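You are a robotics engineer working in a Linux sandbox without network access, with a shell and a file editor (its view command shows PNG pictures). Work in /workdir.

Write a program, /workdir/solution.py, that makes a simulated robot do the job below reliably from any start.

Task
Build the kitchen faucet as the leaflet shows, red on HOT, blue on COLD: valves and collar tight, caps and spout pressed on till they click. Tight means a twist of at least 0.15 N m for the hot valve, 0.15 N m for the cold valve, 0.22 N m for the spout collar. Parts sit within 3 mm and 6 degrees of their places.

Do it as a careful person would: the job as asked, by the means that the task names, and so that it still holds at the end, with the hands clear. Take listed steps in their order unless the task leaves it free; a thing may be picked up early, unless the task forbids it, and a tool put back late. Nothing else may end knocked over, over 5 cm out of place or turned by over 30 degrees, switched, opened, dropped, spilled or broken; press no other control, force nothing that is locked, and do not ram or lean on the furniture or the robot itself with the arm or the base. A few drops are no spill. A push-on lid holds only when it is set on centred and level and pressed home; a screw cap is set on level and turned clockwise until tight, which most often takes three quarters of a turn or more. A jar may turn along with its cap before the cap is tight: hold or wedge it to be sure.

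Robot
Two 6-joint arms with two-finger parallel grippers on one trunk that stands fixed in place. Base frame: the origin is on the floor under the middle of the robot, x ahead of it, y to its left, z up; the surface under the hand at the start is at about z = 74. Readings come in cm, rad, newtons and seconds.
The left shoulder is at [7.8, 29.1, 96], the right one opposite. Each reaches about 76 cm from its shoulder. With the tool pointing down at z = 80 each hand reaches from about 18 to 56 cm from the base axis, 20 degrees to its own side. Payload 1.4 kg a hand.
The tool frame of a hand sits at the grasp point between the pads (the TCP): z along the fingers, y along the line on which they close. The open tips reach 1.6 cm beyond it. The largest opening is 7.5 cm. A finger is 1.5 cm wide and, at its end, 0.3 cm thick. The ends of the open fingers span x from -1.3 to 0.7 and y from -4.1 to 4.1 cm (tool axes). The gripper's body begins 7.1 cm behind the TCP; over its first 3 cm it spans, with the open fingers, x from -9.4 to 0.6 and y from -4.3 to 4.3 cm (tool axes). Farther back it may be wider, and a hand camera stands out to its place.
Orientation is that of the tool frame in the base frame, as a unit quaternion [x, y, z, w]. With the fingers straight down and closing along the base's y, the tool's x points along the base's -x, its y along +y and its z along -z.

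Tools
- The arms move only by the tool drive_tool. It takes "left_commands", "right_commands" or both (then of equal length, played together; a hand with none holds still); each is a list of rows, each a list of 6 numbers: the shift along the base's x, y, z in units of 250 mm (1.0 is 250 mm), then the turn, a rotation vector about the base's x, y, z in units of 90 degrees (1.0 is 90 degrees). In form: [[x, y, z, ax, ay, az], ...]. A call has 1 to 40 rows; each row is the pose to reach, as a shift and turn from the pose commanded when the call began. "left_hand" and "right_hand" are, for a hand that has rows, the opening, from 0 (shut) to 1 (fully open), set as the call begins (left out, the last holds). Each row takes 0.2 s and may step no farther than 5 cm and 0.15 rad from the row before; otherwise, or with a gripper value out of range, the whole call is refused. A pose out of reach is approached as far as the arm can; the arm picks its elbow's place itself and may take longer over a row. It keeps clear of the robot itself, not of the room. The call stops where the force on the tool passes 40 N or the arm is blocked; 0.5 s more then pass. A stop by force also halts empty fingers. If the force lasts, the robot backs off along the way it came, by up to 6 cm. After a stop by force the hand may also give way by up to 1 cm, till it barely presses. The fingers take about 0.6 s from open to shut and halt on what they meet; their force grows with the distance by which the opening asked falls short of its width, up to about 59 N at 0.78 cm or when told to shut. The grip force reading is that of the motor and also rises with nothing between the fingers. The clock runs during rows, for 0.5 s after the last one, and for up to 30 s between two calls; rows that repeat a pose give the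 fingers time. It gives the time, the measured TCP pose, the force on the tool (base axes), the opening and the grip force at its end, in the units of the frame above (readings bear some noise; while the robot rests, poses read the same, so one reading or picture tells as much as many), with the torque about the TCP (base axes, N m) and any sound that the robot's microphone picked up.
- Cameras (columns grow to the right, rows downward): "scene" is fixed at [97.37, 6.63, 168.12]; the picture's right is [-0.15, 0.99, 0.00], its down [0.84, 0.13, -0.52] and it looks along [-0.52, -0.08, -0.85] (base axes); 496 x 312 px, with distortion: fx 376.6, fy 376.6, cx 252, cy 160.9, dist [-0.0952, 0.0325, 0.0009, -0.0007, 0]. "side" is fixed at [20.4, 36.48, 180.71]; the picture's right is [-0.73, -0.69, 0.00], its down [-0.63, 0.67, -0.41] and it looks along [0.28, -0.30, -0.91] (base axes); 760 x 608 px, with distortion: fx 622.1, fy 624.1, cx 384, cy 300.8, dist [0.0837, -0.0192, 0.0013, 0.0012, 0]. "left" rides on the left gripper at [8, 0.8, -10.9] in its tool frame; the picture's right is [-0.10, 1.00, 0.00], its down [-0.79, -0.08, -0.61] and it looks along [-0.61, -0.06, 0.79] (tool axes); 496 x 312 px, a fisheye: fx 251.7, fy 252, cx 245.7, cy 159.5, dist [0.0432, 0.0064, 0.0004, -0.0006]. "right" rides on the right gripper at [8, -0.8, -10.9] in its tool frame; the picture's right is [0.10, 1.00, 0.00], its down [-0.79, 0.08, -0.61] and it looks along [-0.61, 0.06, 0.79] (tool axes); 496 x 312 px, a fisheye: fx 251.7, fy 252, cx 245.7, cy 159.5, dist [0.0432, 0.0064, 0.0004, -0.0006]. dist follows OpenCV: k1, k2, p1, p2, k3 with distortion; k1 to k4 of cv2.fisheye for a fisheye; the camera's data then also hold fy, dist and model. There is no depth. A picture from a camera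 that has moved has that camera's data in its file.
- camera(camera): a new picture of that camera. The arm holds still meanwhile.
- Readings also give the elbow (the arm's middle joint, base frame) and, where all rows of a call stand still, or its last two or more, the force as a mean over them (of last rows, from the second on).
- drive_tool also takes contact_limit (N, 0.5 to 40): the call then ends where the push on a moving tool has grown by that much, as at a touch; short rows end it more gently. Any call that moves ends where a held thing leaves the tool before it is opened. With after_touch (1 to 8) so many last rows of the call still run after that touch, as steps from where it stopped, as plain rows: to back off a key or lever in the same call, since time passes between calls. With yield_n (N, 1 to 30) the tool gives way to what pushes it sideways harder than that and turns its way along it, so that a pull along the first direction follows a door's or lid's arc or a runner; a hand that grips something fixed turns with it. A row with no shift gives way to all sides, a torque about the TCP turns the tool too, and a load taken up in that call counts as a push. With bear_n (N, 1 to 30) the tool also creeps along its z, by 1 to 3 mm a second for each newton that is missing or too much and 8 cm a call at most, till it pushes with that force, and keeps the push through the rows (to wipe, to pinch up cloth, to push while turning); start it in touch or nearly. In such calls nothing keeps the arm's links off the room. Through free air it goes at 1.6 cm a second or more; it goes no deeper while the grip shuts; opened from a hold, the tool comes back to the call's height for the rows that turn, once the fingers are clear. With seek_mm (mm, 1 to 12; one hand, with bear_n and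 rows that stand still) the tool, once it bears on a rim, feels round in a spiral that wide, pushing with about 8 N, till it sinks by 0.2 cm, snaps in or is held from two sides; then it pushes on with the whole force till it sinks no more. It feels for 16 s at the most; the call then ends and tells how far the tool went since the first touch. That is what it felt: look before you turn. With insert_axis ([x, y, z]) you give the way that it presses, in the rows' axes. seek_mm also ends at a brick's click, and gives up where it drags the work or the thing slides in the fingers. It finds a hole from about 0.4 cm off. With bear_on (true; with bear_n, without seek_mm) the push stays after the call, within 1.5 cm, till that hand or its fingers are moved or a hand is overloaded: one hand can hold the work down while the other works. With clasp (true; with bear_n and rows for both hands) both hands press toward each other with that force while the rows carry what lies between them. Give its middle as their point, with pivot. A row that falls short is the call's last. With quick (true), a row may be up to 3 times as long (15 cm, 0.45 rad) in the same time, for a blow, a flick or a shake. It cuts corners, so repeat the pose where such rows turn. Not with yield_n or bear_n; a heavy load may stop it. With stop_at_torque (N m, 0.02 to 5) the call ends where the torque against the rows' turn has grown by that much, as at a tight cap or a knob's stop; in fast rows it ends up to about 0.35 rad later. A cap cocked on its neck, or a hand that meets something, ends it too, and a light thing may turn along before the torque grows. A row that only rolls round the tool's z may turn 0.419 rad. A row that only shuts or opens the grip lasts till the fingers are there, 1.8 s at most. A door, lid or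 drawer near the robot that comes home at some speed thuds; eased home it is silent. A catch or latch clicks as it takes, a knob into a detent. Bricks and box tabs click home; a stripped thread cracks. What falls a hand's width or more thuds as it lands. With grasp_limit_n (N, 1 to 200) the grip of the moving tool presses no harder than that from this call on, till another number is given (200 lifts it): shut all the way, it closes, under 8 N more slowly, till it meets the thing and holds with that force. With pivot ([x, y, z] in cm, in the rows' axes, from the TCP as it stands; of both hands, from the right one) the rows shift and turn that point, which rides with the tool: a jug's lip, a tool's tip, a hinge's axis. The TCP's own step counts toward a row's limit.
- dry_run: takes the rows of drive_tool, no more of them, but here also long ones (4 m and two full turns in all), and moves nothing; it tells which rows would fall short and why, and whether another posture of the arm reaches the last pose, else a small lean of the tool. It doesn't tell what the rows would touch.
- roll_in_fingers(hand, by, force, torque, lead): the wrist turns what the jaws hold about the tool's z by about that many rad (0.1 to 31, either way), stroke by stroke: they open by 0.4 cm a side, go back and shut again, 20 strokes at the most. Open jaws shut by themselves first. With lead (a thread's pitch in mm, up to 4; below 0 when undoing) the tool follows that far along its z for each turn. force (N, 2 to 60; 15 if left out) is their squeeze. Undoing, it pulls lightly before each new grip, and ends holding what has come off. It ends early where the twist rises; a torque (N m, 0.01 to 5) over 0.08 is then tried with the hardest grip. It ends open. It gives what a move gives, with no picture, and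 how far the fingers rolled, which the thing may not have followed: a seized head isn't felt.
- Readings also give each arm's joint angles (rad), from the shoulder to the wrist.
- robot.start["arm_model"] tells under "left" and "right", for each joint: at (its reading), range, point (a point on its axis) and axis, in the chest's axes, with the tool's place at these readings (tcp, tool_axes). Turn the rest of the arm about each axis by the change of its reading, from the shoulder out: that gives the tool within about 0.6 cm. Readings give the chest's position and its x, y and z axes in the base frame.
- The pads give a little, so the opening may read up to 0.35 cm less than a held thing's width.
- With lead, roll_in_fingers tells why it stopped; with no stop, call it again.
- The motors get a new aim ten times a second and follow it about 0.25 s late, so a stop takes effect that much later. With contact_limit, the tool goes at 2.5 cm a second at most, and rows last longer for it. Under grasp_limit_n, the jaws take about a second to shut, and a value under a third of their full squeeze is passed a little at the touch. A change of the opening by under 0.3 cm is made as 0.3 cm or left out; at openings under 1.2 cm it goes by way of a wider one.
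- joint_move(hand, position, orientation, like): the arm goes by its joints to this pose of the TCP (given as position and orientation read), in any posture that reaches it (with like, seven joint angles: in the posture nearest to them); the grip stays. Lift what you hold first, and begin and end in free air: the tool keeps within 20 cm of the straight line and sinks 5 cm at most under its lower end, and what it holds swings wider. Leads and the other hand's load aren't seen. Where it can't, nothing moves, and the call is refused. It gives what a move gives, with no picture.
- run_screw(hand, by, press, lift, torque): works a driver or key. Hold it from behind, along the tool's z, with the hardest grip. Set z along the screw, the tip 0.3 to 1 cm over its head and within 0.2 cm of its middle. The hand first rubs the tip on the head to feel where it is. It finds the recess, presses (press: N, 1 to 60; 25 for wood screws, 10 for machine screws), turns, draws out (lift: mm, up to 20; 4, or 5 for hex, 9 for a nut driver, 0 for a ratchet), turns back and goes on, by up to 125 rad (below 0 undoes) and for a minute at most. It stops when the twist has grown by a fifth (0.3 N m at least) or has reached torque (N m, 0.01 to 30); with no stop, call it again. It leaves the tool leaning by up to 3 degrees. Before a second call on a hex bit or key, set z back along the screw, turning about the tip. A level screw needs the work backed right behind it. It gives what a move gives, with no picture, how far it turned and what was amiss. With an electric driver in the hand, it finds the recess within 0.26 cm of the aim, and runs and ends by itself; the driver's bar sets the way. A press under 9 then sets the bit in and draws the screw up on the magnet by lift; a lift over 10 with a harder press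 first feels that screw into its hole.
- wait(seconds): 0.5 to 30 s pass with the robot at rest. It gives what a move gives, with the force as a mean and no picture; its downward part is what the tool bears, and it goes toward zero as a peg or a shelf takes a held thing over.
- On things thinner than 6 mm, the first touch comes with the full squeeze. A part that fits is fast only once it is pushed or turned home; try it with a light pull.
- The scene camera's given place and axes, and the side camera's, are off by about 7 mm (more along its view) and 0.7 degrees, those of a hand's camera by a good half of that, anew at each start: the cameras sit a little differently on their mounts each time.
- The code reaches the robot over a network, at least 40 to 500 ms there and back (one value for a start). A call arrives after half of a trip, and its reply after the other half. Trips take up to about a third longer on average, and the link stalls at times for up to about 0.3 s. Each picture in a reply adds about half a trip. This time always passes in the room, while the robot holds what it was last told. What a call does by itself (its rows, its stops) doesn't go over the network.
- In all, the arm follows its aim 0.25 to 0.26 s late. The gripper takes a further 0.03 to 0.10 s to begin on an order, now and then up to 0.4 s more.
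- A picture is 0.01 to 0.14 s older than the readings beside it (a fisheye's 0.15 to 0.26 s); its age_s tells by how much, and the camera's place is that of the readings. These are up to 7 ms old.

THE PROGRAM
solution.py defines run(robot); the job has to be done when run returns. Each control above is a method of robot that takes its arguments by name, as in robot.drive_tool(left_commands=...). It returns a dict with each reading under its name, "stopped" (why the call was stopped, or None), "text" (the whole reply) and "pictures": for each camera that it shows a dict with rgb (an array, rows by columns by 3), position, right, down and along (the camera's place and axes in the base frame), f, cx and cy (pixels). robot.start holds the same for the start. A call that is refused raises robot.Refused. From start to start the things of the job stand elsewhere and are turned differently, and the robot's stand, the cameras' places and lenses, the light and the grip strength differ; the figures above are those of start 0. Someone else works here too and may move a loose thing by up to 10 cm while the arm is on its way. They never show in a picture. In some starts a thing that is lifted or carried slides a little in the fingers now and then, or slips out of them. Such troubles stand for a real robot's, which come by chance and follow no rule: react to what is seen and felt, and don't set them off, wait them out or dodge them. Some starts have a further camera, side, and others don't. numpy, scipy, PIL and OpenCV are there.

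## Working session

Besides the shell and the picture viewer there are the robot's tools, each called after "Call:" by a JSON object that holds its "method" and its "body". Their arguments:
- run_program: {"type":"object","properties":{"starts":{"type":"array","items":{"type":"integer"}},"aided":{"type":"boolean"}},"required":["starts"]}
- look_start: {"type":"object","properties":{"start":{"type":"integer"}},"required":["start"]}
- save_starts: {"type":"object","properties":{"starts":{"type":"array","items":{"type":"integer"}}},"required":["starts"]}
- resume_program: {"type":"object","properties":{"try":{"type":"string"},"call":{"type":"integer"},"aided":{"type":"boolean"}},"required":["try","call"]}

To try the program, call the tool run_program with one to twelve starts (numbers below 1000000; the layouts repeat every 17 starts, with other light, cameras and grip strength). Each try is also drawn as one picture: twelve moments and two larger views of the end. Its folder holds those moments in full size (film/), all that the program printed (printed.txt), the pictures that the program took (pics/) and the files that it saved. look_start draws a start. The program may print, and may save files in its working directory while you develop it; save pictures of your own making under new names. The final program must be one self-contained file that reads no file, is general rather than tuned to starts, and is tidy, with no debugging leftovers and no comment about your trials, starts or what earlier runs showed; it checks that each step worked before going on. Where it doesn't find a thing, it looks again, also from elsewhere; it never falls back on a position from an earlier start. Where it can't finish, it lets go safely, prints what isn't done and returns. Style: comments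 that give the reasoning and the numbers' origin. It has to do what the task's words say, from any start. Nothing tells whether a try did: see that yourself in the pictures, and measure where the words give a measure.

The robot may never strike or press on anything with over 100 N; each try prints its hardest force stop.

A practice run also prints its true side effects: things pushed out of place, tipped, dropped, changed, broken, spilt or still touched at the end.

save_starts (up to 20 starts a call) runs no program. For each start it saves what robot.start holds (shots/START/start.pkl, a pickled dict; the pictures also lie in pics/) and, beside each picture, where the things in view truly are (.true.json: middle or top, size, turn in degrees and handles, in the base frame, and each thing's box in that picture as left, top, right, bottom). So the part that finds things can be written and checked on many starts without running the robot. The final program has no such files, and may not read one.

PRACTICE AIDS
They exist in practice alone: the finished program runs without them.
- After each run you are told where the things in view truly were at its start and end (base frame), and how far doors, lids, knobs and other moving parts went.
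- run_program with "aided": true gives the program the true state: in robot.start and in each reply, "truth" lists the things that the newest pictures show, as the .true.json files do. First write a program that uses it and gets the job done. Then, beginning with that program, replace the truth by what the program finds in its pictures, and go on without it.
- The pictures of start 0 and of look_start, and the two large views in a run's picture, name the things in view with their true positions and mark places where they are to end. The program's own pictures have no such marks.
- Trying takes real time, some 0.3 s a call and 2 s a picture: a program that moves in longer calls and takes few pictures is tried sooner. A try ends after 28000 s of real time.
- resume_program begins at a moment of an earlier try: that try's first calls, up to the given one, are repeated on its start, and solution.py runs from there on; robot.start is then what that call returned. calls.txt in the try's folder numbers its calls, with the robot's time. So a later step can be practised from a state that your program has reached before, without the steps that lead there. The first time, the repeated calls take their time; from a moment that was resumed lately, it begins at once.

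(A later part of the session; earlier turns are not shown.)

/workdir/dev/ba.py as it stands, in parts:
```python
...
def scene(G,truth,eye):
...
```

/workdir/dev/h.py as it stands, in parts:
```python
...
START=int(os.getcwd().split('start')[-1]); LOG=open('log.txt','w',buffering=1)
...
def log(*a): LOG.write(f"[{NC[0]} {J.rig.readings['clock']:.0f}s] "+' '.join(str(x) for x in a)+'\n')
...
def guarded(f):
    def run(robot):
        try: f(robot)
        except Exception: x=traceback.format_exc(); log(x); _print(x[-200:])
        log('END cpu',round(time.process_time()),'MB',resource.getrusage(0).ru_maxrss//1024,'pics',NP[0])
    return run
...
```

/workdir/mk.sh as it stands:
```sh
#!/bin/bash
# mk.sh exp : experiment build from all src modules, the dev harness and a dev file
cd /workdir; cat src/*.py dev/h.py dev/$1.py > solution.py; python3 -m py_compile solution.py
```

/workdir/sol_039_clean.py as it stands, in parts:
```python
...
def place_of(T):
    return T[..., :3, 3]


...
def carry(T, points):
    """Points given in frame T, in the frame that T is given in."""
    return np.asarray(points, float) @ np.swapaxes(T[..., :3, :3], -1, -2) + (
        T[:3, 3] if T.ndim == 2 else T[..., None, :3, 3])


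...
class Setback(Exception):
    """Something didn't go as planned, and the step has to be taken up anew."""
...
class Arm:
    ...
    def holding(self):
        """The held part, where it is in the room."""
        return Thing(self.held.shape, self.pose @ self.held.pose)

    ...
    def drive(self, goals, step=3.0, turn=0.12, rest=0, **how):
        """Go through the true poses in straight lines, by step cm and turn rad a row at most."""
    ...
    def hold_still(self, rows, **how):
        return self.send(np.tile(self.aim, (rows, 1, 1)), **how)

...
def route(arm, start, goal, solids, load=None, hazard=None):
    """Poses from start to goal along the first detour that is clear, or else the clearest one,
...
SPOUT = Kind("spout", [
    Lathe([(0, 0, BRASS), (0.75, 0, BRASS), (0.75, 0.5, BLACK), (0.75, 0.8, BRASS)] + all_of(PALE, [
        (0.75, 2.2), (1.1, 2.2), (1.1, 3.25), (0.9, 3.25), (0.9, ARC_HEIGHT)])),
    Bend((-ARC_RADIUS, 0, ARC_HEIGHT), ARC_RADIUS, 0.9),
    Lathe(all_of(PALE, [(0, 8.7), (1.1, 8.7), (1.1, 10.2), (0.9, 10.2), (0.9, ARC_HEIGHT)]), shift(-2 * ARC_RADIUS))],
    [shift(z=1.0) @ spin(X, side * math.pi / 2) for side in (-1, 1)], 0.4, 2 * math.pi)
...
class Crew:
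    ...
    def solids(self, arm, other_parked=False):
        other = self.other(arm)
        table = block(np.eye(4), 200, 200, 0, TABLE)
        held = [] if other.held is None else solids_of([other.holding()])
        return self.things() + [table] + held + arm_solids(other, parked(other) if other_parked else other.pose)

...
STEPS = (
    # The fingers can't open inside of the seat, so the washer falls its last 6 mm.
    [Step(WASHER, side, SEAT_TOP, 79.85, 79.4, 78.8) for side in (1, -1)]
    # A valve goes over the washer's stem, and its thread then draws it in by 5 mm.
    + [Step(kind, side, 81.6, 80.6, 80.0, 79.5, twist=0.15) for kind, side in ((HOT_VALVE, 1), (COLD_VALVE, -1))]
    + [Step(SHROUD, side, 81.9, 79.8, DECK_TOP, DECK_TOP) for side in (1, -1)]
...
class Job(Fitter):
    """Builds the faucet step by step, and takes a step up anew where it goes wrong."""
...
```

```bash
cd /workdir && cat dev/h.py && cat dv.py && cat lg
```

```text
# ---------------------------------------------------------------- dev harness
import os,pickle,time,traceback,resource
np.set_printoptions(precision=2,suppress=True,linewidth=200)
START=int(os.getcwd().split('start')[-1]); LOG=open('log.txt','w',buffering=1)
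NAMES={'jumper washer':WASHER,'hot valve':HOT_VALVE,'cold valve':COLD_VALVE,'valve shroud':SHROUD,'cross handle':HANDLE,'hot index cap':HOT_CAP,'cold index cap':COLD_CAP,'spout seal':SEAL,'spout collar':COLLAR,'swan neck spout':SPOUT}
BY={k.name:k for k in PARTS}
FAU=[(53.5,0),(48.5,0),(38.5,-5),(43.5,-5),(43.5,5),(53.5,-5),(53.5,5),(43.5,-5),(38.5,5),(53.5,5),(48.5,5),(53.5,0),(53.5,5),(53.5,-5),(43.5,0),(43.5,0),(53.5,5)][START%17]
SEEN={}; J=None; NP=[0]; NC=[0]; TRUTH=[[]]; CTX=['']
def log(*a): LOG.write(f"[{NC[0]} {J.rig.readings['clock']:.0f}s] "+' '.join(str(x) for x in a)+'\n')
def pack(t): return t and (t.shape.name,t.pose)
def state(j):
    s=j.scene
    return dict(cal={a.name:(a.errors,a.fingertips) for a in j.arms},held={a.name:pack(a.held) for a in j.arms},scene=s and (s.faucet.pose,s.spout_board,s.valve_board,s.leaflet,[pack(q) for q in s.loose],[pack(q) for q in s.built],s.hot_is_left))
def restore(j,d):
    for a in j.arms: a.errors,a.fingertips=d['cal'][a.name]
    F,sb,vb,lf,L,B,h=d['scene']; s=j.scene=Scene(F); s.spout_board,s.valve_board,s.leaflet,s.hot_is_left=sb,vb,lf,h
    s.loose=[Thing(BY[n],T) for n,T in L]; [setattr(q,'rating',.9) for q in s.loose]; s.built=[Thing(BY[n],T) for n,T in B]
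def versus(q):
    "estimate minus truth of the middle, in the true frame"
    G=shift(*FAU)@inverse(J.scene.faucet.pose); m=carry(G,q.middle); c=[t for t in TRUTH[0] if NAMES.get(t['name']) is q.shape]
    if not c: return 'no truth'
    t=min(c,key=lambda t:distance(t['centre'],m)); return f"err {m-t['centre']} tilt {math.degrees(math.acos(np.clip(q.pose[2,2],-1,1))):.0f}/{t['tilt']} true {t['centre']} yaw {t['yaw']}"
_call=Rig.call
def call(s,name,**k):
    r=_call(s,name,**k); NC[0]+=1
    if name=='camera':
        NP[0]+=1; TRUTH[0]=r.get('truth') or []; SEEN.update({(t['name'],k):t for t in TRUTH[0] if t['name'] in NAMES for k in [[u for u in TRUTH[0] if u['name']==t['name']].index(t)]}); p=dict(r['pictures'][k['camera']]); p['rgb']=cv2.imencode('.png',p['rgb'])[1]
        pickle.dump(dict(cam=k['camera'],tag=CTX[0],n=NP[0],call=NC[0],pic=p,r={a:b for a,b in s.readings.items() if a not in('pictures','text','arm_model','truth')},truth=r.get('truth'),state=state(J)),open(f'snap{NP[0]:04d}.pkl','wb'))
    else:
        x=[l for l in r['text'].split('\n') if 'heard' in l or 'reach' in l]
        if x or (r['stopped'] and 'asked' not in r['stopped']): log('   !',r['stopped'],*[l[:200] for l in x])
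    return r
Rig.call=call
def traced(cls,name,show):
    f=getattr(cls,name)
    def g(s,*a,**k):
        old=CTX[0]; CTX[0]=name
        try: r=f(s,*a,**k)
        except Setback as e: log('  ',name,'SETBACK',e); raise
        finally: CTX[0]=old
        x=show(s,r,*a,**k)
        if x: log('  ',name,x)
        return r
    setattr(cls,name,g)
def tl(T): return round(math.degrees(math.acos(np.clip(-T[2,2],-1,1))))
def sup(q): return ' '.join(f'{f.support:.2f}/{f.count}' for f in q.fits)
def names(L): return [(q.shape.name,round(float(q.rating),2),np.round(q.middle,1).tolist()) for q in L]
traced(Job,'next_move',lambda s,m,part,step,*a,**k: f"{part.shape.name} "+('NONE' if m.arm is None else f"{m.arm.name} grip {HANDLING[part.shape].grips.index(m.grip)} cost {m.cost:.1f} risk {m.risk:.1f} tilt {tl(m.pick)}>{tl(m.put)} from {part.middle} rest {None if m.rest is None else (place_of(m.rest),upright(m.rest))}"))
traced(Job,'inspect',lambda s,r,part,arm: f"pic {NP[0]} {r[0].rating:.2f} {sup(r[0])} moved {r[0].middle-part.middle} {versus(r[0])}")
_search=Job.search; WHOLE=[0]; MAXWHOLE=[2]
def search(s,p,near=None,**k):
    if near is None and NP[0]>40:
        WHOLE[0]+=1
        if WHOLE[0]>MAXWHOLE[0]: raise Defeat('dev: too many searches')
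    before=list(s.scene.loose); m=[x.name for x in s.scene.missing()]; CTX[0]='search'; _search(s,p,near,**k)
    log(f"   search pic {NP[0]} for {m} near {near} {k} found {names([q for q in s.scene.loose if q not in before])} truth",[(t['name'],t['centre'],t['tilt']) for t in SEEN.values() if NAMES[t['name']].name in m])
Job.search=search
traced(Job,'take',lambda s,r,m,part,p: f"pic {NP[0]} {SUP[0][-1]} width {m.arm.width} force {m.arm.reading('grasp_force')} hold {place_of(m.arm.held.pose)}")
traced(Job,'set_down',lambda s,r,*a: 'ok')
traced(Job,'lay_aside',lambda s,r,*a: 'ok')
traced(Job,'measure',lambda s,r,arm,step,**k: f"pic {NP[0]} d {r:.2f} off {s.sideways(arm,step)[:2]} z {arm.holding().pose[2,3]:.2f} hold {place_of(arm.held.pose)} {SUP[0][-1-bool(k.get('may_have_slid')):]} {versus(arm.holding())}")
traced(Job,'check',lambda s,r,arm,step,p=None: f"pic {NP[0]} {'BLIND ' if p is None else ''}{r[1]} rating {r[0].rating:.2f} {sup(r[0])} off {place_of(r[0].pose)-place_of(s.goal(step,step.release if step.twist else step.seated))} {versus(Thing(step.kind,r[0].pose))}")
traced(Job,'strokes',lambda s,r,*a: f"{r[0].name} {np.array(r[1:])}")
traced(Job,'screw',lambda s,r,*a: f"tight")
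traced(Job,'insert',lambda s,r,*a: None)
traced(Job,'holds_twist',lambda s,r,arm,c,t: f"{r} need {t:.2f} {TR[-6:]}")
traced(Job,'approach',lambda s,r,arm,g: not r and f"FAILED {place_of(arm.pose)-place_of(g)}")
SUP=[[]]; TR=[]; _loc=Thing.located
def located(s,*a,**k):
    r=_loc(s,*a,**k); SUP[0]=(SUP[0]+[sup(r)])[-4:]; return r
Thing.located=located
TRACE=open('trace.pkl','wb'); SINK=[None]; _send=Arm.send
def send(s,poses,**k):
    a0=s.aim; r=_send(s,poses,**k)
    pickle.dump(dict(n=NC[0],ctx=CTX[0],arm=s.name,a0=a0,aim=poses[-1],rows=len(poses),k=k,ok=r,read=s.read_pose(),true=s.pose,q=s.reading('joint angles'),f=s.reading('force'),t=s.reading('ft_torque'),w=s.width,clock=s.rig.readings['clock']),TRACE); TRACE.flush()
    TR.append(s.reading('ft_torque')[2])
    if SINK[0] is not None: SINK[0].append(f"{zof(s):.2f}/{s.reading('force')[2]:.0f}")
    if 'stop_at_torque' in k: STROKES.append(f"{'' if r else '!'}{s.reading('ft_torque')[2]:.2f}/{s.reading('force')[2]:.0f}/{s.pose[2,3]:.2f}/{s.width}")
    return r
STROKES=[]; _screw=Job.screw
def screw(s,*a):
    try: return _screw(s,*a)
    finally: log('     strokes',*STROKES); STROKES.clear()
Job.screw=screw
def zof(a): return a.holding().pose[2,3] if a.held else carry(a.pose,[.13,0,TIP])[2]
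Arm.send=send; _sink=Job.sink
def sink(s,arm,depth,push,*a,**k):
    SINK[0]=[f"{zof(arm):.2f}/{arm.reading('force')[2]:.0f}"]
    try: return _sink(s,arm,depth,push,*a,**k)
    finally: log(f'   sink {depth:.2f} {push}',*(SINK[0] if len(SINK[0])<14 else SINK[0][:3]+['..']+SINK[0][-10:]),'' if arm.held is None else f'foot {place_of(inverse(s.scene.faucet.pose)@arm.holding().pose)[:2]}'); SINK[0]=None
Job.sink=sink; _do=Job.do
def do(s,step): log('STEP',step.name); return _do(s,step)
Job.do=do
_print=print
def print(*a): log('>>',*a); _print(*[str(x)[:90] for x in a])
_survey=Job.survey; FRESH=[False]
def survey(j):
    f=f'/workdir/v/cache{START}.pkl'
    if os.path.exists(f) and not FRESH[0]: return restore(j,pickle.load(open(f,'rb')))
    _survey(j); log('survey',NP[0],'faucet',j.scene.faucet.pose[:2,3]-FAU,j.scene.hot_is_left,'missing',[k.name for k in j.scene.missing()],'cpu',round(time.process_time()))
    log('loose',[(q.shape.name,round(float(q.rating),2)) for q in j.scene.loose])
    pickle.dump(state(j),open(f,'wb'))
Job.survey=survey; _init=Job.__init__
def init(j,robot):
    global J
    pickle.dump(dict(robot.start),open('start.pkl','wb')); _init(j,robot); J=j
Job.__init__=init
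def begin(robot): j=Job(robot); j.survey(); return j
def guarded(f):
    def run(robot):
        try: f(robot)
        except Exception: x=traceback.format_exc(); log(x); _print(x[-200:])
        log('END cpu',round(time.process_time()),'MB',resource.getrusage(0).ru_maxrss//1024,'pics',NP[0])
    return run
traced(Job,'ease_down',lambda s,r,step,seal: f"{r.name} high {-unit(seal.pose[:3,2]*[1,1,0])} tool y {r.pose[:3,1]} tilt {tl(r.pose)}")
_press=Job.press
def press(s,arm,push):
    SINK[0]=[f"{zof(arm):.2f}/{arm.reading('force')[2]:.0f}"]; c=s.rig.clicks
    try: return _press(s,arm,push)
    finally: log(f'   press {push} click {s.rig.clicks-c}',*(SINK[0] if len(SINK[0])<16 else SINK[0][:4]+['..']+SINK[0][-11:]),f'foot {place_of(inverse(s.scene.faucet.pose)@arm.holding().pose)[:2]}'); SINK[0]=None
Job.press=press
_sq=Job.square_up
def square_up(s,step,spout):
    _tl=Job.try_looks
    def tlk(s,*a):
        y=math.degrees(heading((inverse(s.goal(step,0))@spout.pose)[:,0])); r=_tl(s,*a)
        log('   square: believed',round(y,1),'pics',NP[0],'truth',[(t['yaw'],t['centre']) for t in TRUTH[0] if 'swan' in t['name']]); return r
    Job.try_looks=tlk; CTX[0]='square'
    try: return _sq(s,step,spout)
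    finally: Job.try_looks=_tl; log('   square end',round(math.degrees(heading((inverse(s.goal(step,0))@spout.pose)[:,0])),1),SUP[0][-1])
Job.square_up=square_up

_shove=Job.shove
def shove(s,part,most):
    m0=part.middle; CTX[0]='shove'; r=_shove(s,part,most); log('   shove',part.shape.name,'most',round(most,1),r,'pic',NP[0],'from',m0,'by',part.middle-m0); return r
Job.shove=shove
_sf=Job.search_faucet
def search_faucet(s):
    before=list(s.scene.loose); m=[x.name for x in s.scene.missing()]; CTX[0]='faucet'; _sf(s)
    log(f"   search_faucet pic {NP[0]} for {m} found {names([q for q in s.scene.loose if q not in before])} truth",[(t['name'],t['centre'],t['tilt']) for t in SEEN.values() if NAMES[t['name']].name in m])
Job.search_faucet=search_faucet
# dev helpers on top of the src modules
import glob,pickle,json,types,time,sys
from tl import st,tr,save,grid,lab,big
for _f in sorted(glob.glob('/workdir/src/*.py')): exec(compile(open(_f).read(),_f,'exec'))
np.set_printoptions(precision=2,suppress=True,linewidth=170)
class FakeRobot:
    def __init__(s,start): s.start=start
def arms_of(start):
    rig=Rig(FakeRobot(start)); return rig,{n:Arm(rig,n) for n in SIDES}
def pic_of(arms,rec):
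    a=arms[rec['cam']]; a.rig.readings=rec['r']; p=Picture(a,rec['pic']); p.truth=rec.get('truth'); p.tag=rec.get('tag'); p.n=rec.get('n'); return p
def dots(im,uv,s,col=(255,0,255),r=1.0):
    for u in ((np.asarray(uv).reshape(-1,2)+.5)*s-.5):
        if abs(u).max()<5000: cv2.circle(im,tuple(np.round(u*16).astype(int).tolist()),int(16*r),col,-1,cv2.LINE_AA,4)
def recs(d): return [pickle.load(open(f,'rb')) for f in sorted(glob.glob(glob.glob(f'/workdir/runs/{d}')[0]+'/snap*.pkl'))]
def load(d):
    R=recs(d); rig,A=arms_of(st(int(d.split('start')[1])%17)); return A,[pic_of(A,r) for r in R]
def overlay(p,pieces,pose,s=2,others=(),im=None,col=(255,0,255)):
    if im is None: im=big(p.rgb,s)
    eye=carry(inverse(pose),place_of(p.pose)); sp=3*min(25,distance(place_of(p.pose),place_of(pose)))/252
    rows=np.concatenate([q.edges(eye,sp) for q in pieces]); rows=rows[~hidden(eye,rows[:,:3],pieces)]
    P=carry(pose,rows[:,:3]); P=P[~hidden(place_of(p.pose),P,others)]; dots(im,p.project(P),s,col); return im
def crop(im,p,pt,s,h=40):
    u,v=np.round((p.project(np.array(pt,float))+.5)*s).astype(int); h=int(h*s)
    return cv2.getRectSubPix(im,(2*h,2*h),(float(u),float(v)))
def calib(A,P,start=None):
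    for a in A.values(): find_fingertips(a,[p for p in P if p.arm is a and p.tag=='table'])
    f=spot_faucet([p for p in P if p.tag=='table']) if start is None else start
    S=Scene(f[0][1]); F=S.faucet
    F.fits=[x for x in [Thing(FAUCET,g).fit(p,.7,.05) for p,g in f] if x.support>.45]; mis=calibrate(F)
    for it in range(3):
        for p in P: p.reckon()
        F.fits=[x for x in [F.fit(p,(.5,.25,.15)[it],(.025,.015,.01)[it]) for p in P] if x.support>.45 and x.count>80]; mis=calibrate(F)
    for p in P: p.reckon()
    return S,mis
def zoom(p,pieces,pose,pt,h=30,size=330,others=(),both=False):
    s=size/2/h; c=p.project(np.array(pt,float)); M=np.array([[s,0,size/2-s*c[0]],[0,s,size/2-s*c[1]]])
    im=cv2.warpAffine(p.rgb,M,(size,size),flags=cv2.INTER_CUBIC); raw=im.copy()
    if pieces:
        eye=carry(inverse(pose),place_of(p.pose)); sp=2*distance(place_of(p.pose),pt)/252
        rows=np.concatenate([q.edges(eye,sp) for q in pieces]); rows=rows[~hidden(eye,rows[:,:3],pieces)]
        P=carry(pose,rows[:,:3]); P=P[~hidden(place_of(p.pose),P,others)]; dots(im,p.project(P)@M[:,:2].T+M[:,2],1,(255,0,255),1.1)
    return np.hstack([raw,im]) if both else im
def tpose(t):
    c=t['centre']; L=t['size'][2]
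    if t['tilt']>60: return shift(*c)@spin(Z,math.radians(t['yaw']))@spin(Y,math.pi/2)@shift(z=-L/2)
    return shift(c[0],c[1],t['foot_top_z'][0])@spin(Z,math.radians(t['yaw']))
def refload(i):
    FXY,CAL=pickle.load(open('/workdir/v/ref.pkl','rb')); R=recs(f'018_start{i}'); rig,A=arms_of(st(i))
    for h in A: A[h].errors=CAL[i][h]
    return shift(*FXY[i]),A,[pic_of(A,r) for r in R]
def mosaic(P,T,hx,hy,z,k=.1,pw=8):
    x,y=np.meshgrid(np.arange(hx,-hx,-k),np.arange(hy,-hy,-k),indexing='ij'); Q=carry(T,np.dstack([x,y,0*x+z])); num=den=0
    for p in P:
        uv=p.project(Q); w=sample(p.free,uv)*(30/np.linalg.norm(Q-place_of(p.pose),axis=-1))**pw; num=num+sample(p.smooth,uv)*w[...,None]; den=den+w
    return (num/(den[...,None]+1e-6)).astype(np.uint8)
def truths(P):
    out=[]
    for p in P:
        for t in p.truth or []:
            if not any(o['name']==t['name'] and distance(o['centre'],t['centre'])<1 for o in out): out.append(t)
    return out
KN={'jumper washer':WASHER,'hot valve':HOT_VALVE,'cold valve':COLD_VALVE,'valve shroud':SHROUD,'cross handle':HANDLE,'hot index cap':HOT_CAP,'cold index cap':COLD_CAP,'spout seal':SEAL,'spout collar':COLLAR,'swan neck spout':SPOUT}
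BY={k.name:k for k in PARTS}
def detload(i):
    E,F,sb,vb,lf,L=pickle.load(open(f'/workdir/v/det{i}.pkl','rb')); R=[r for r in recs(f'018_start{i}') if r['tag']!='narrow']; rig,A=arms_of(st(i))
    for h in A: A[h].errors,A[h].fingertips=E[h]
    S=Scene(F); S.spout_board,S.valve_board,S.leaflet=sb,vb,lf; S.loose=[Thing(BY[n],T) for n,T,r in L]
    S.G=F@inverse(shift(*pickle.load(open('/workdir/v/ref.pkl','rb'))[0][i]))
    return S,A,[pic_of(A,r) for r in R]
def show(q,h=None,size=240,n=3,both=False):
    return [lab(zoom(f.picture,q.shape.pieces,f.pose,q.middle,h=h or 1.25*q.shape.size*252/distance(place_of(f.picture.pose),q.middle),size=size,others=f.picture.own_hand,both=both),f'{q.shape.name} {f.support:.2f}') for f in q.fits[:n]]
FAU={i:v for i,v in enumerate([(53.5,0),(48.5,0),(38.5,-5),(43.5,-5),(43.5,5),(53.5,-5),(53.5,5),(43.5,-5),(38.5,5),(53.5,5),(48.5,5),(53.5,0),(53.5,5),(53.5,-5),(43.5,0),(43.5,0),(53.5,5)])}
def true_thing(t):
    k=KN[t['name']]; c=np.array(t['centre'])
    if k is SPOUT: return Thing(k,shift(*c[:2],c[2]-8.55)@spin(Z,math.radians(t['yaw']+90))@shift(5.5))
    tilt=math.radians(t['tilt']); R=spin(Z,math.radians(t['yaw']))@spin(Y,tilt)
    return Thing(k,shift(*c)@R@shift(*-k.middle))
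def true_scene(i):
    rig,A=arms_of(st(i)); S=Scene(shift(*FAU[i])); T=tr(i)
    if i<12:
        D,_,P=detload(i); Gi=inverse(D.G); S.leaflet=Gi@D.leaflet; S.spout_board=Gi@D.spout_board; S.valve_board=Gi@D.valve_board
        for t in truths(P):
            if not any(o['name']==t['name'] and distance(o['centre'],t['centre'])<1 for o in T): T.append(t)
    else:
        S.leaflet=shift(FAU[i][0]+18,FAU[i][1]+5)
        for t in T:
            if t['name']=='valve board': S.valve_board=shift(*t['centre'][:2])@spin(Z,math.radians(t['yaw']+90))
            if 'swan' in t['name']: S.spout_board=raised(true_thing(t).pose,-75)@inverse(SOCKET); S.spout_board[2,3]=0
    S.loose=[true_thing(t) for t in T if t['name'] in KN]
    if i<12:
        for q in S.loose:
            c=[o for o in D.loose if o.shape is q.shape and distance(carry(Gi,o.middle),q.middle)<1.3]
            if c and (not upright(q.pose) or q.shape is SEAL): q.pose=shift(*(q.middle-carry(Gi,c[0].middle)))@Gi@c[0].pose
    return S,A
def snap(run,n):
    "picture n of a harness run, with the state it was taken in"
    d=glob.glob(f'/workdir/runs/{run}')[0]; r=pickle.load(open(f'{d}/snap{n:04d}.pkl','rb')); r['pic']['rgb']=cv2.imdecode(r['pic']['rgb'],1)
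    i=int(d.split('start')[1]); s=st(i%17)
    if i>=17 and os.path.exists(d+'/start.pkl'): s=pickle.load(open(d+'/start.pkl','rb'))
    rig,A=arms_of(s); D=r['state']
    for h in A: A[h].errors,A[h].fingertips=D['cal'][h]; A[h].held=D['held'][h] and Thing(BY[D['held'][h][0]],D['held'][h][1])
    p=pic_of(A,r); p.A=A; p.r=r['r']; p.call=r['call']; p.S=None
    if D['scene']:
        F,sb,vb,lf,L,B,h=D['scene']; S=p.S=Scene(F); S.spout_board,S.valve_board,S.leaflet,S.hot_is_left=sb,vb,lf,h
        S.loose=[Thing(BY[n],T) for n,T in L]; S.built=[Thing(BY[n],T) for n,T in B]; p.G=F@inverse(shift(*FAU[i%17]))
    return p
def sheet(run,ns,name='s',cols=4,s=1):
    ims=[]
    for n in ns:
        p=snap(run,n); ims.append(lab(cv2.resize(p.rgb,None,fx=s,fy=s,interpolation=cv2.INTER_AREA if s<1 else cv2.INTER_CUBIC),f'{n} {p.arm.name} {p.tag} {p.r["clock"]:.0f}'))
    save(grid(ims,cols),name)
import os
def trace(run):
    f=open(glob.glob(f'/workdir/runs/{run}')[0]+'/trace.pkl','rb'); out=[]
    while True:
        try: out.append(pickle.load(f))
        except Exception: return out
def job_of(p):
    j=Job.__new__(Job); j.arms=list(p.A.values()); j.rig=p.arm.rig; j.scene=p.S; j.unseen=[]; j.shunned=[]; j.daring=0; j.current=None
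    for a in j.arms:
        a.aim=a.read_pose(); a.opening=a.width
        if a.held: a.grip=HANDLING[a.held.shape].grips[0]
    return j
def set_state(j,t):
    "put a trace entry's readings into a job"
    r=dict(j.rig.readings); h=t['arm']; r[h+'_position']=place_of(t['read']).tolist(); r[h+'_orientation']=Rotation.from_matrix(t['read'][:3,:3]).as_quat().tolist(); r[h+'_gripper_width']=t['w']; j.rig.readings=r
    return [a for a in j.arms if a.name==h][0]
#!/bin/sh
# lg run start from to : log lines by call number, compacted
awk -v a=$3 -v b=$4 '{n=substr($1,2)+0; if(n>=a && n<=b) print}' /workdir/runs/$1_start$2/log.txt | sed -E -e 's/ +/ /g' -e 's/np\.(float64|True_|False_)//g' -e 's/array//g' -e "s/; the commanded pose is now the measured one//" | cut -c1-${5:-220}
```

```bash
cd /workdir && cat src/65_grips.py && cat src/55_parts.py
```

```text
# ------------------------------------------------------------------ ways to hold the parts

PAD = np.array([0.05, 0.0, 0.7])     # the point between the pads that is brought onto a part
TILT_STEP = math.radians(7.5)
TILTS = TILT_STEP * np.arange(-24, 24)


class Grip:
    """A place on a part for the pads, which close along its y on that width. Only a grip that
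    builds is steady enough to put the part in; the others serve to move it on the table.
    tilts (rad) is the range in which the tool may lean, if the part's shape doesn't tell that,
    offer is how the part is held off line as it goes in, and give how far it and the pads yield."""

    def __init__(self, place, width, cost=0.0, builds=True, tilts=None, offer=np.eye(4), give=0.75):
        self.place, self.width, self.cost, self.builds = place, width, cost, builds
        self.tilts, self.offer, self.give = tilts, offer, give
        self.opening = min(width + 2.0, FULL_OPENING)
        self.tools = place @ pointing(0, TILTS) @ shift(*-PAD)

    def holds(self, opening):
        """Whether shut fingers with this opening have the part as meant."""
        return max(self.width - self.give, EMPTY) < opening < self.width + 0.5


class Handling:
    """A kind's outline as an obstacle, its grips, and how many turns of it are alike to the hand."""

    def __init__(self, kind, grips, alike=24, solids=None):
        radii, heights = np.hypot(*kind.body[:, :2].T), kind.body[:, 2]
        self.kind, self.grips = kind, grips
        self.solids = solids or [drum(np.eye(4), radii.max() + 0.1, 0, heights.max() + 0.1)]
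        self.spins = spin(Z, np.arange(alike) * 2 * math.pi / alike)
        # Let go at under half the lean at which it would topple, a standing part rocks back.
        self.lean = min(0.45 * math.atan2(radii[heights < 0.2].max(), heights.mean()), 3 * TILT_STEP)
        self.barred = {grip: self.barred_tilts(grip) for grip in grips}

    def barred_tilts(self, grip):
        """The tilts at which the shutting hand would meet a thicker piece of the part first."""
        if grip.tilts is not None:
            return (TILTS < grip.tilts[0]) | (TILTS > grip.tilts[1])
        return np.array([Fingers(grip.width + 0.3, tool).contains(self.kind.points).any() for tool in grip.tools])

    def clear_way(self, tool):
        """How far a hand at this pose, in the part's frame, has to draw back to be clear of the part."""
        x, y, z = carry(inverse(tool), self.kind.points).T
        return np.clip(TIP + 2.0 - z[(np.abs(y) < 4.5) & (x > -6) & (x < 2)].min(), 4.0, 9.0)


def end_to_end(length, cost):
    return Grip(shift(z=length / 2) @ spin(X, math.pi / 2), length, cost, builds=False)


def on_arc(angle, turn):
    """A grip on the spout's arc, angle from its top toward the outlet. The farther it is from
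    the foot, the more the push that seats the spout twists it in the fingers."""
    lever = ARC_RADIUS * (1 + math.sin(angle))
    return Grip(shift(-lever, 0, ARC_HEIGHT + ARC_RADIUS * math.cos(angle)) @ spin(Z, turn), 1.8, (lever / 9) ** 2)


def by_wall(side, builds):
    """The soft seal only stays round if it is pinched by its wall, with one fingertip in its hole.
    It is offered to its post with its free side low and a little beyond, to hook in behind that.
    A hand that leans far reaches farther, but can't do this."""
    return Grip(shift(0, 1.385 * side, 1.1), 0.63, builds=builds, tilts=(-0.01, 0.55) if builds else (0.55, 0.95),
                offer=shift(y=-0.25 * side) @ spin(X, 0.18 * side))


def valve_handling(kind):
    return Handling(kind, [Grip(shift(z=5.1), 0.7), Grip(shift(z=1.55), 2.9, 0.7, builds=False), end_to_end(6.7, 2.5)],
                    solids=[drum(np.eye(4), 1.5, 0, 3.7), drum(np.eye(4), 0.7, 3.7, 6.7)])


def cap_handling(kind):
    """A cap is put on held high, or the fingertips would land on the handle before it clicks."""
    return Handling(kind, [Grip(shift(z=1.35), 1.94), Grip(shift(z=0.5), 1.94, 0.5, builds=False), end_to_end(1.5, 3.0)])


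HANDLING = {each.kind: each for each in [
    Handling(WASHER, [Grip(shift(z=2.25), 0.54), Grip(shift(z=0.5), 1.84, 1.0, builds=False)]),
    valve_handling(HOT_VALVE), valve_handling(COLD_VALVE),
    Handling(SHROUD, [Grip(shift(z=2.3), 4.2), end_to_end(5.2, 3.0)]),
    # A handle is held by two opposite balls; in a tight place, by the nearest one alone.
    Handling(HANDLE, [Grip(shift(z=0.8), 6.0)] + [Grip(shift(-2.58, 0, 0.8) @ spin(Z, turn), 1.24, 1.5, builds=False, tilts=(0.0, 1.1))
                                                  for turn in (-0.35, 0.0, 0.35)], alike=4),
    cap_handling(HOT_CAP), cap_handling(COLD_CAP),
    Handling(SEAL, [by_wall(side, builds) for builds in (True, False) for side in (-1, 1)]
             + [Grip(shift(z=0.9), 3.4, 2.0, builds=False, give=3.0)]),
    Handling(COLLAR, [Grip(shift(z=3.3), 3.3), end_to_end(4.8, 1.5)]),
    Handling(SPOUT, [on_arc(angle, 0) for angle in (-0.6, -0.15, 0.35, 0.8)] + [on_arc(-0.6, math.pi)]
             + [Grip(shift(z=6.5) @ spin(Z, turn), 1.8, 1.5) for turn in (-math.pi / 2, math.pi / 2)], alike=1,
             solids=[drum(np.eye(4), 1.1, 0, 13), block(shift(-ARC_RADIUS), 6.4, 0.9, 13, 17.1),
                     drum(shift(-2 * ARC_RADIUS), 1.1, 8.7, 13)])]}


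def solids_of(things):
    return [solid for thing in things for solid in placed(thing.pose, HANDLING[thing.shape].solids)]


def upright(pose):
    return abs(pose[2, 2]) > 0.8


def lift_off(tools):
    """The shift that takes a part off the table: straight up, but outward too where the shelf is over the hand."""
    near = np.clip((SHELF_FRONT + 5.0 - tools[..., 0, 3, None]) / 3, 0, 1)
    return 3.0 * UP + near * [3.0, 0.0, -1.0]


# ------------------------------------------------------------------ choosing a way

class Move:
    """A part's way from one place to the next: the tool's poses where it takes it and lets go,
    and the pose in which it then rests, which is None if that is its place in the faucet.
    risk is the share of the cost that lies in taking it."""

    def __init__(self, cost=np.inf, arm=None, grip=None, pick=None, put=None, rest=None, risk=np.inf):
        self.cost, self.arm, self.grip, self.pick, self.put, self.rest, self.risk = cost, arm, grip, pick, put, rest, risk


def likeness(tools, others):
    """For each tool pose, about how many of the others are much the same."""
    return sum(np.exp(-(angle_between(other, tools) / 0.4) ** 2 - ((place_of(tools) - place_of(other)) ** 2).sum(-1) / 9)
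               for other in others)


class Planner:
    """Finds the next move that brings a part nearer to its goal.

    Where no grip suits both its place and the goal, the part is set down on the way: standing
    if that can be done, else lying but better turned. The part must keep clear of things, and an
    arm of solids[arm]; shunned are tool poses at which something went wrong before."""

    RESTAGING = 1.5      # the cost of setting a part down and taking it anew

    def __init__(self, kind, scene, things, solids, shunned):
        self.kind, self.scene, self.things, self.solids, self.shunned = kind, scene, things, solids, shunned
        self.handling = HANDLING[kind]
        self.ways = [(arm, grip) for arm in solids for grip in self.handling.grips]

    def reaches(self, arm, grip, pose, wanted, askews=(0.0,), lift=None):
        """For each wanted tilt of the grip: the least cost of having the hand on a part at this
        pose, and the tool's pose for it. A lying part may be taken askew; it swivels as the fingers
        shut. If a lift is given, the part isn't on the ground but goes into the faucet from so high."""
        on_ground = lift is None
        tools = pose @ self.handling.spins[:, None] @ (grip.tools if on_ground else grip.offer @ grip.tools)
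        pads = carry(tools, [PAD])[..., 0, :]
        askew = np.reshape(askews, (-1, 1, 1))
        tools = shift(*np.moveaxis(pads, -1, 0)) @ spin(Z, askew) @ shift(*np.moveaxis(-pads, -1, 0)) @ tools
        costs = 3 * askew ** 2 + 4 * tools[..., 2, 1] ** 2
        able = wanted & (tools[..., 2, 2] < -0.35) & (np.abs(tools[..., 2, 1]) < 0.6)
        able[able] = arm.room(tools[able]) > 0.04
        some = tools[able]
        if on_ground:       # the fingertips stay 2 mm over it, so the pads may have to go higher on the part
            tips = carry(some, hand_shape(arm.side, grip.opening)[0][:, :3])
            rise = np.maximum((self.scene.ground(tips) + 0.2 - tips[..., 2]).max(-1, initial=0), 0)
            tools[able] = some = raised(some, rise)
            costs[able] += np.where(rise < 1.0, 3 * rise ** 2, np.inf)
        way = np.array([some, backed(some, 1.2), backed(some, 2.5), backed(some, 5.0), frame(lift_off(some) if on_ground else lift * UP) @ some])
        costs[able] += np.array([0.8, 0.4, 0.3, 0.3, 0.3]) @ strain(arm, way, grip.opening, self.solids[arm])
        costs[able] += 0.15 * solve_joints(arm.side, some)[0][:, 5] ** 2      # other things alike, the wrist stays straight
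        costs[able] += 3 * likeness(some, self.shunned)
        if len(askews) > 1:
            able &= costs < 12
            local = inverse(tools[able]) @ pose
            able[able] = ~np.any([Fingers(grip.opening - 0.4, shift(z=-back)).contains(carry(local, self.kind.points)).any(-1)
                                  for back in (0, 1.5, 3)], axis=0)
        costs = np.where(able, costs, np.inf).reshape(-1, len(TILTS))
        best = costs.argmin(0), np.arange(len(TILTS))
        return costs[best], tools.reshape(-1, len(TILTS), 4, 4)[best]

    def builds(self, goal, lift):
        """For each arm, grip and tilt, the move's end that puts the part in at the goal."""
        ends = {}
        for arm, grip in self.ways:
            costs, tools = self.reaches(arm, grip, goal, ~self.handling.barred[grip] & grip.builds, lift=lift)
            # With the fingers nearly upright the push goes straight through the grip. Leaning
            # backward, the hand sees the part end-on and stands in the other one's view.
            costs = costs + 2 * (TILTS - 0.15) ** 2 + 8 * np.minimum(TILTS, 0) ** 2
            ends[arm, grip] = [Move(cost, put=tool) for cost, tool in zip(costs, tools)]
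        return ends

    def best(self, pose, ends, askews=(0.0,)):
        """The cheapest move that begins with the part at this pose and has one of these ends."""
        moves = [Move()]
        for arm, grip in self.ways:
            onward = np.array([end.cost for end in ends[arm, grip]])
            costs, tools = self.reaches(arm, grip, pose, np.isfinite(onward), askews)
            k = np.argmin(costs + onward)
            end = ends[arm, grip][k]
            moves.append(Move(costs[k] + onward[k] + grip.cost, arm, grip, tools[k], end.put, end.rest, costs[k]))
        return min(moves, key=lambda move: move.cost)

    def widened(self, ends, rests, keep=True):
        """The ends that leave the part at one of the rests for a further move, and the given ones if kept."""
        wider = {way: [move if keep else Move() for move in moves] for way, moves in ends.items()}
        for rest in rests:
            onward = self.best(rest, ends).cost + self.RESTAGING
            most = int((self.handling.lean if upright(rest) else 3 * TILT_STEP) / TILT_STEP + 0.1)
            for arm, grip in self.ways if onward < 20 else []:
                free = ~self.handling.barred[grip]
                costs, tools = self.reaches(arm, grip, rest, free)
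                # Held at a neighbouring tilt, the part is let go leaning and drops into its rest.
                for k, lean in itertools.product(np.flatnonzero(costs < 20), range(-most, most + 1)):
                    held, cost = (k + lean) % len(TILTS), onward + costs[k] + 0.4 * lean ** 2
                    if free[held] and cost < wider[arm, grip][held].cost:
                        wider[arm, grip][held] = Move(cost, put=tools[k], rest=rest)
        return wider

    def plan(self, pose, goal, lift, for_later=False):
        """The first move of the best way to the goal; for later, that one has to end on the table."""
        askews = (0.0,) if upright(pose) else np.radians([0, 15, -15, 30, -30])
        spots = free_spots(self.scene, self.things)
        standing = [shift(*spot) for spot in spots if self.kind is not SPOUT]
        lying = [shift(*spot) @ spin(Z, yaw) @ rest for spot in spots[:4] for yaw in np.arange(8) * math.pi / 4
                 for rest in self.kind.rests if not upright(rest)]
        ends = self.builds(goal, lift)
        if for_later:
            return self.best(pose, self.widened(ends, standing, keep=False), askews)
        for rests, good_enough in (([], 2.5), (standing, 7.0), (lying, np.inf)):
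            ends = self.widened(ends, rests)
            move = self.best(pose, ends, askews)
            if move.cost < good_enough:
                break
        return move

    def shove(self, part):
        """The way to push a part to a handier place with the shut fingertips: what speaks against
        it, the arm, the tool's pose behind the part, and the shift."""
        body, angles = carry(part.pose, self.kind.points), np.radians(np.arange(0, 360, 15))
        ways = np.c_[np.cos(angles), np.sin(angles), 0 * angles]
        lengths = np.arange(11.0)
        shifts = ways[:, None] * lengths[:, None]
        room = np.min([solid.gap(body + shifts[..., None, :]).min(-1) for solid in self.things], axis=0)
        clear = np.minimum.accumulate(room, 1) > min(room[0, 0], 0.3) - 0.15
        ends = (part.middle + shifts) * [1, 1, 0] + TABLE * UP
        worth = handiness(self.scene, self.things, ends)[0] + 0.1 * np.minimum(lengths, 7)
        worth[~clear | (lengths < 3) | (ends[..., 0] < SHELF_FRONT + 4.0)] = -np.inf      # from under the shelf there is no way back
        shifts = shifts[np.arange(len(ways)), worth.argmax(1)]
        # The fingertips go down behind what lies in their path, to the height of the part's underside.
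        along, across = (body - part.middle) @ ways.T, (body - part.middle) @ np.cross(UP, ways).T
        starts = part.middle + ways * (np.where(np.abs(across) < 1.2, along, 0).min(0) - 1.2)[:, None]
        starts[:, 2] = body[:, 2].min() + 0.3
        turns = (pointing(*np.meshgrid(np.radians(np.arange(-180, 180, 20)), np.arange(0, 1.1, 0.2)))[..., None, :, :]
                 @ spin(X, [0.0, -0.35, 0.35]) @ shift(z=-TIP)).reshape(-1, 4, 4)
        tools, best = frame(starts)[:, None] @ turns, (np.inf, np.inf, None, None, None)
        for arm, k in itertools.product(self.solids, np.flatnonzero(np.isfinite(worth.max(1)))):
            solids, start = self.solids[arm], tools[k]
            risks = (strain(arm, np.array([start, backed(start, 2.5), backed(start, 5.0)]), 0.0, solids + solids_of([part])).sum(0)
                     + strain(arm, frame(shifts[k] * [[0.5], [1.0]])[:, None] @ start, 0.0, solids).sum(0)) / 2
            costs = risks + 3 * likeness(start, self.shunned) + 1 + start[:, 2, 2] - worth[k].max()
            best = min(best, (costs.min(), risks[costs.argmin()], arm, start[costs.argmin()], shifts[k]), key=lambda way: way[0])
        return best[1:]


def handiness(scene, solids, places):
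    """How good places on the table are for a part: with room round them and over them, handy for an arm or both, and off the edge."""
    room = np.min([solid.gap(places + 1.0 * UP) for solid in solids] + [places[..., 0] - SHELF_FRONT - 1.0], axis=0)
    spans = np.linalg.norm(places[..., None, :2] - [arm_base(side)[:2] for side in SIDES.values()], axis=-1)
    worth = np.minimum(room, 8) - 0.15 * np.abs(spans.min(-1) - 34) - 0.1 * (spans.max(-1) - 45).clip(0, 15)
    return worth - 0.25 * np.maximum(14 - scene.to_edge(places), 0), room


def free_spots(scene, solids, count=9):
    """The handiest places on the table, well apart."""
    places = carry(scene.faucet.pose, [(x, y, TABLE) for x in np.arange(-22, 20, 1.5) for y in np.arange(-42, 43, 1.5)])
    worth, room = handiness(scene, solids, places)
    worth[room < 4] = -np.inf
    spots = []
    while len(spots) < count and worth.max() > -np.inf:
        spots.append(places[worth.argmax()])
        worth[np.linalg.norm(places - spots[-1], axis=1) < 7] = -np.inf
    return spots


# ------------------------------------------------------------------ the loose parts

# A part's frame has its origin in the middle of its foot and its z upward, as it is built in.
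# Its shape (cm) was measured in close pictures.

def lying(height, tilt=math.pi / 2):
    """A part's pose at rest on level 0, its foot's middle at height, tilted toward x."""
    return shift(z=height) @ spin(Y, tilt)


def upside_down(length):
    return lying(length, math.pi)


PATTERN_HEIGHTS = np.array([0.25, 0.45, 1.1, 2.0, 3.0, 4.5])


class Kind(Shape):
    """One kind of part. It can rest standing or in the given poses, and looks the same after a
    turn by period about its axis. Edge fits of it usually find that share of its edges."""

    def __init__(self, name, pieces, rests, usual, period=0.0):
        self.name, self.usual, self.period = name, usual, period
        axis = np.arange(-14, 4, 0.2)
        points = np.stack(np.meshgrid(axis, axis[axis > -4], np.arange(0.1, 18, 0.2)), -1).reshape(-1, 3)
        self.body = points[np.any([piece.contains(points) for piece in pieces], axis=0)]
        self.points = self.body[np.unique(np.round(self.body / 0.5), axis=0, return_index=True)[1]]      # one in each half centimetre
        middle = (self.body.min(0) + self.body.max(0)) / 2
        super().__init__(pieces, middle, np.linalg.norm(self.body - middle, axis=1).max())
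        self.rests = [shift(*-carry(rest, self.middle)[:2]) @ rest for rest in [np.eye(4)] + rests]
        self.reversible = any(rest[2, 2] < -0.99 for rest in rests)      # its ends are easily mistaken
        self.patterns = [(rest, self.pattern(rest)) for rest in self.rests if rest[2, 2] > -0.99]

    def pattern(self, rest):
        """Pattern rows for the part at rest: its colours inside of it, and not in a rim round it."""
        axis = np.arange(-round(self.size + 1.5), round(self.size + 1.5) + 0.1, CELL)
        heights = PATTERN_HEIGHTS[PATTERN_HEIGHTS < carry(rest, self.body)[:, 2].max()]
        grid = np.stack(np.meshgrid(axis, axis, heights, indexing="ij"), -1)
        local, material = carry(inverse(rest), grid), np.full(grid.shape[:3], -1)
        for piece in self.pieces:
            inside = piece.contains(local)
            material[inside] = piece.material_at(local[inside])
        away = ndimage.distance_transform_edt((material < 0).all(-1), CELL)
        rim = grid[(away > 0.4) & (away < 1.3)].reshape(-1, 3)
        material[material == MIRROR] = -1 if abs(rest[2, 2]) > 0.9 else PALE
        materials, counts = np.unique(material[(material >= 0) & (material != BORE)], return_counts=True)
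        rows = []
        for each, share in zip(materials, np.sqrt(counts) / np.sqrt(counts).sum()):
            mine = grid[material == each]
            for points, weight in ((mine, share), (rim[np.isin(rim[:, 2], mine[:, 2])], -share)):
                rows.append(np.c_[points, np.tile([each, weight / len(points)], (len(points), 1))])
        return np.concatenate(rows)

    def yaws(self, rest):
        """The turns about the vertical that make a difference in this rest."""
        upright = abs(rest[2, 2]) > 0.99
        return np.arange(0, max(self.period if upright else 2 * math.pi, 0.1) - 0.01, math.radians(15))


def all_of(material, corners):
    return [(r, z, material) for r, z in corners]


def valve(name, colour):
    corners = np.arange(6) * math.pi / 3 + math.pi / 6
    return Kind(name, [
        Lathe(all_of(BRASS, [(0, 0), (0.82, 0), (0.82, 0.77)])),
        Prism(1.5 * np.c_[np.cos(corners), np.sin(corners)], 0.77, 2.32, BRASS),
        Lathe([(0.97, 2.32, BRASS), (0.97, 2.7, colour)] + all_of(BRASS, [
            (0.97, 3.4), (0.82, 3.7), (0.35, 3.7), (0.35, 6.7), (0, 6.7)]))], [lying(1.3)], 0.5, math.pi / 3)


def cap(name, colour, usual):
    outline = [(0.4, 0.9, BORE)] + all_of(colour, [(0.4, 0), (0.97, 0), (0.97, 1.17), (0, 1.5)])
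    return Kind(name, [Lathe(outline)], [lying(0.97), upside_down(1.5)], usual)


WASHER = Kind("washer", [Lathe(all_of(BLACK, [(0, 0), (0.92, 0)]) + all_of(BRASS, [
    (0.92, 0.38), (0.92, 0.52), (0.27, 0.52), (0.27, 2.8), (0, 2.8)]))], [lying(1.03, math.radians(106))], 0.55)
# Of a washer in its dark seat only the stem shows, and not by its colour.
WASHER_STEM = Shape([Lathe(all_of(PALE, [(0.27, 0.52), (0.27, 2.8), (0, 2.8)]))], WASHER.middle, WASHER.size)
HOT_VALVE, COLD_VALVE = valve("hot valve", RED), valve("cold valve", BLUE)
SHROUD = Kind("shroud", [Lathe([(1.75, 1.0, BORE)] + all_of(MIRROR, [(1.75, 0), (2.1, 0)]) + all_of(PALE, [
    (2.1, 3.78), (1.52, 4.68), (1.2, 5.2), (0.42, 5.2), (0.42, 4.9)]))],
    [lying(2.1), upside_down(5.2)], 0.43)
# Other parts have the same colours on their heads; a shroud then shows a pale rim round a dark bore.
SHROUD.patterns.append((SHROUD.rests[-1], np.concatenate([
    ring(0, 1.6, 5.2, BLACK, 0.5), ring(1.7, 2.15, 5.2, PALE, 0.5), ring(2.5, 3.4, 5.2, BLACK, -0.5), ring(2.5, 3.4, 5.2, PALE, -0.5)])))
BALL = [(0.38, 2.06), (0.62, 2.38), (0.62, 2.78), (0.3, 3.0), (0, 3.0)]
BAR = all_of(PALE, [(r, -z) for r, z in BALL[::-1]] + BALL)
HANDLE = Kind("handle", [Lathe(all_of(PALE, [(0.44, 0.3), (0.44, 0), (1.18, 0), (1.18, 1.6), (0.44, 1.6), (0.44, 1.3)]))]
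              + [Lathe(BAR, shift(z=0.8) @ spin(axis, math.pi / 2)) for axis in (X, Y)], [], 0.38, math.pi / 2)
HOT_CAP, COLD_CAP = cap("hot cap", RED, 0.75), cap("cold cap", BLUE, 0.52)
SEAL = Kind("seal", [Lathe(all_of(BLACK, [(1.07, 0.25), (1.07, 0), (1.7, 0), (1.7, 0.5), (1.07, 0.5), (1.07, 0.25)]))], [], 0.6)
COLLAR = Kind("collar", [Lathe([(0.95, 1.0, BORE)] + all_of(PALE, [
    (0.95, 0), (1.6, 0), (1.7, 0.07), (1.7, 1.58), (1.62, 1.65), (1.62, 2.53), (1.62, 4.73), (1.55, 4.8)])
    + [(0.96, 4.8, BORE), (0.96, 3.8)])], [lying(1.7), upside_down(4.8)], 0.38)
# On end, its side mirrors whatever it stands on, but its rim stays pale.
COLLAR.patterns.append((COLLAR.rests[0], np.concatenate([
    ring(1.05, 1.65, 4.8, PALE, 1.0), ring(2.0, 3.0, 4.8, PALE, -0.7), ring(0, 0.8, 4.8, PALE, -0.3)])))
ARC_HEIGHT, ARC_RADIUS = 10.7, 5.5
SPOUT = Kind("spout", [
    Lathe([(0, 0, BRASS), (0.75, 0, BRASS), (0.75, 0.5, BLACK), (0.75, 0.8, BRASS)] + all_of(PALE, [
        (0.75, 2.2), (1.1, 2.2), (1.1, 3.25), (0.9, 3.25), (0.9, ARC_HEIGHT)])),
    Bend((-ARC_RADIUS, 0, ARC_HEIGHT), ARC_RADIUS, 0.9),
    Lathe(all_of(PALE, [(0, 8.7), (1.1, 8.7), (1.1, 10.2), (0.9, 10.2), (0.9, ARC_HEIGHT)]), shift(-2 * ARC_RADIUS))],
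    [shift(z=1.0) @ spin(X, side * math.pi / 2) for side in (-1, 1)], 0.4, 2 * math.pi)
SPIGOT = Shape(SPOUT.pieces[:1], (0, 0, 1.5), 1.5)      # the spout's straight piece, as a thing round its foot
COLOURS = {WASHER: [BRASS], HOT_VALVE: [BRASS, RED], COLD_VALVE: [BRASS, BLUE], HOT_CAP: [RED], COLD_CAP: [BLUE], SEAL: [BLACK]}
PARTS = [WASHER, WASHER, HOT_VALVE, COLD_VALVE, SHROUD, SHROUD, HANDLE, HANDLE, HOT_CAP, COLD_CAP, SEAL, COLLAR, SPOUT]
```

```bash
cd /workdir && ls v/cache*.pkl | sed 's/[^0-9]//g' | sort -n | tr '\n' ' ' && cat > dev/g11.py <<'E'

# seal, collar, spout; the spout is let go on its way, to practise the recovery
STEPS[:]=STEPS[10:]; MAXWHOLE[0]=3
RNG=np.random.default_rng(START); DROPPED=[False]; _go=Job.go
def go(s,arm,goal,*a,**k):
    if arm.held is not None and arm.held.shape is SPOUT and not DROPPED[0]:
        DROPPED[0]=True
        pts=carry(arm.held.pose,arm.held.shape.points[::3]); poses,lack=route(arm,arm.pose,goal,s.solids(arm),np.c_[pts,np.full(len(pts),.3)],s.scene.hazard)
        n=max(1,min(len(poses)-1,int(len(poses)*((START%12)+0.5)/12)))
        arm.drive(poses[:n],step=1.8,turn=.14); arm.hold_still(3,opening=min(arm.width+2.5,7.5)); arm.slipped=True
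        log('dev drop at',n,len(poses),place_of(arm.holding().pose)); raise Setback('dev drop')
    return _go(s,arm,goal,*a,**k)
Job.go=go
run=guarded(run)
E
./mk.sh g11
```

```text
0 1 2 3 4 5 6 7 8 10 17 18 21 23 25 26 27 28 29 30 31 32 33 34 35 36 37 38 39 40 41 42 43 46 51 52 53 54 55 56 57 58 59 60 61 62 63 64 65 66 67 68 69 70 71 72 73 74 75 76 77 78 79 80 81 82 83 84 85 86 87 88 89 90 91 92 93 94 95 96 97 98 99 100 101 102 103 104 105 106 107 108 109 110 
```

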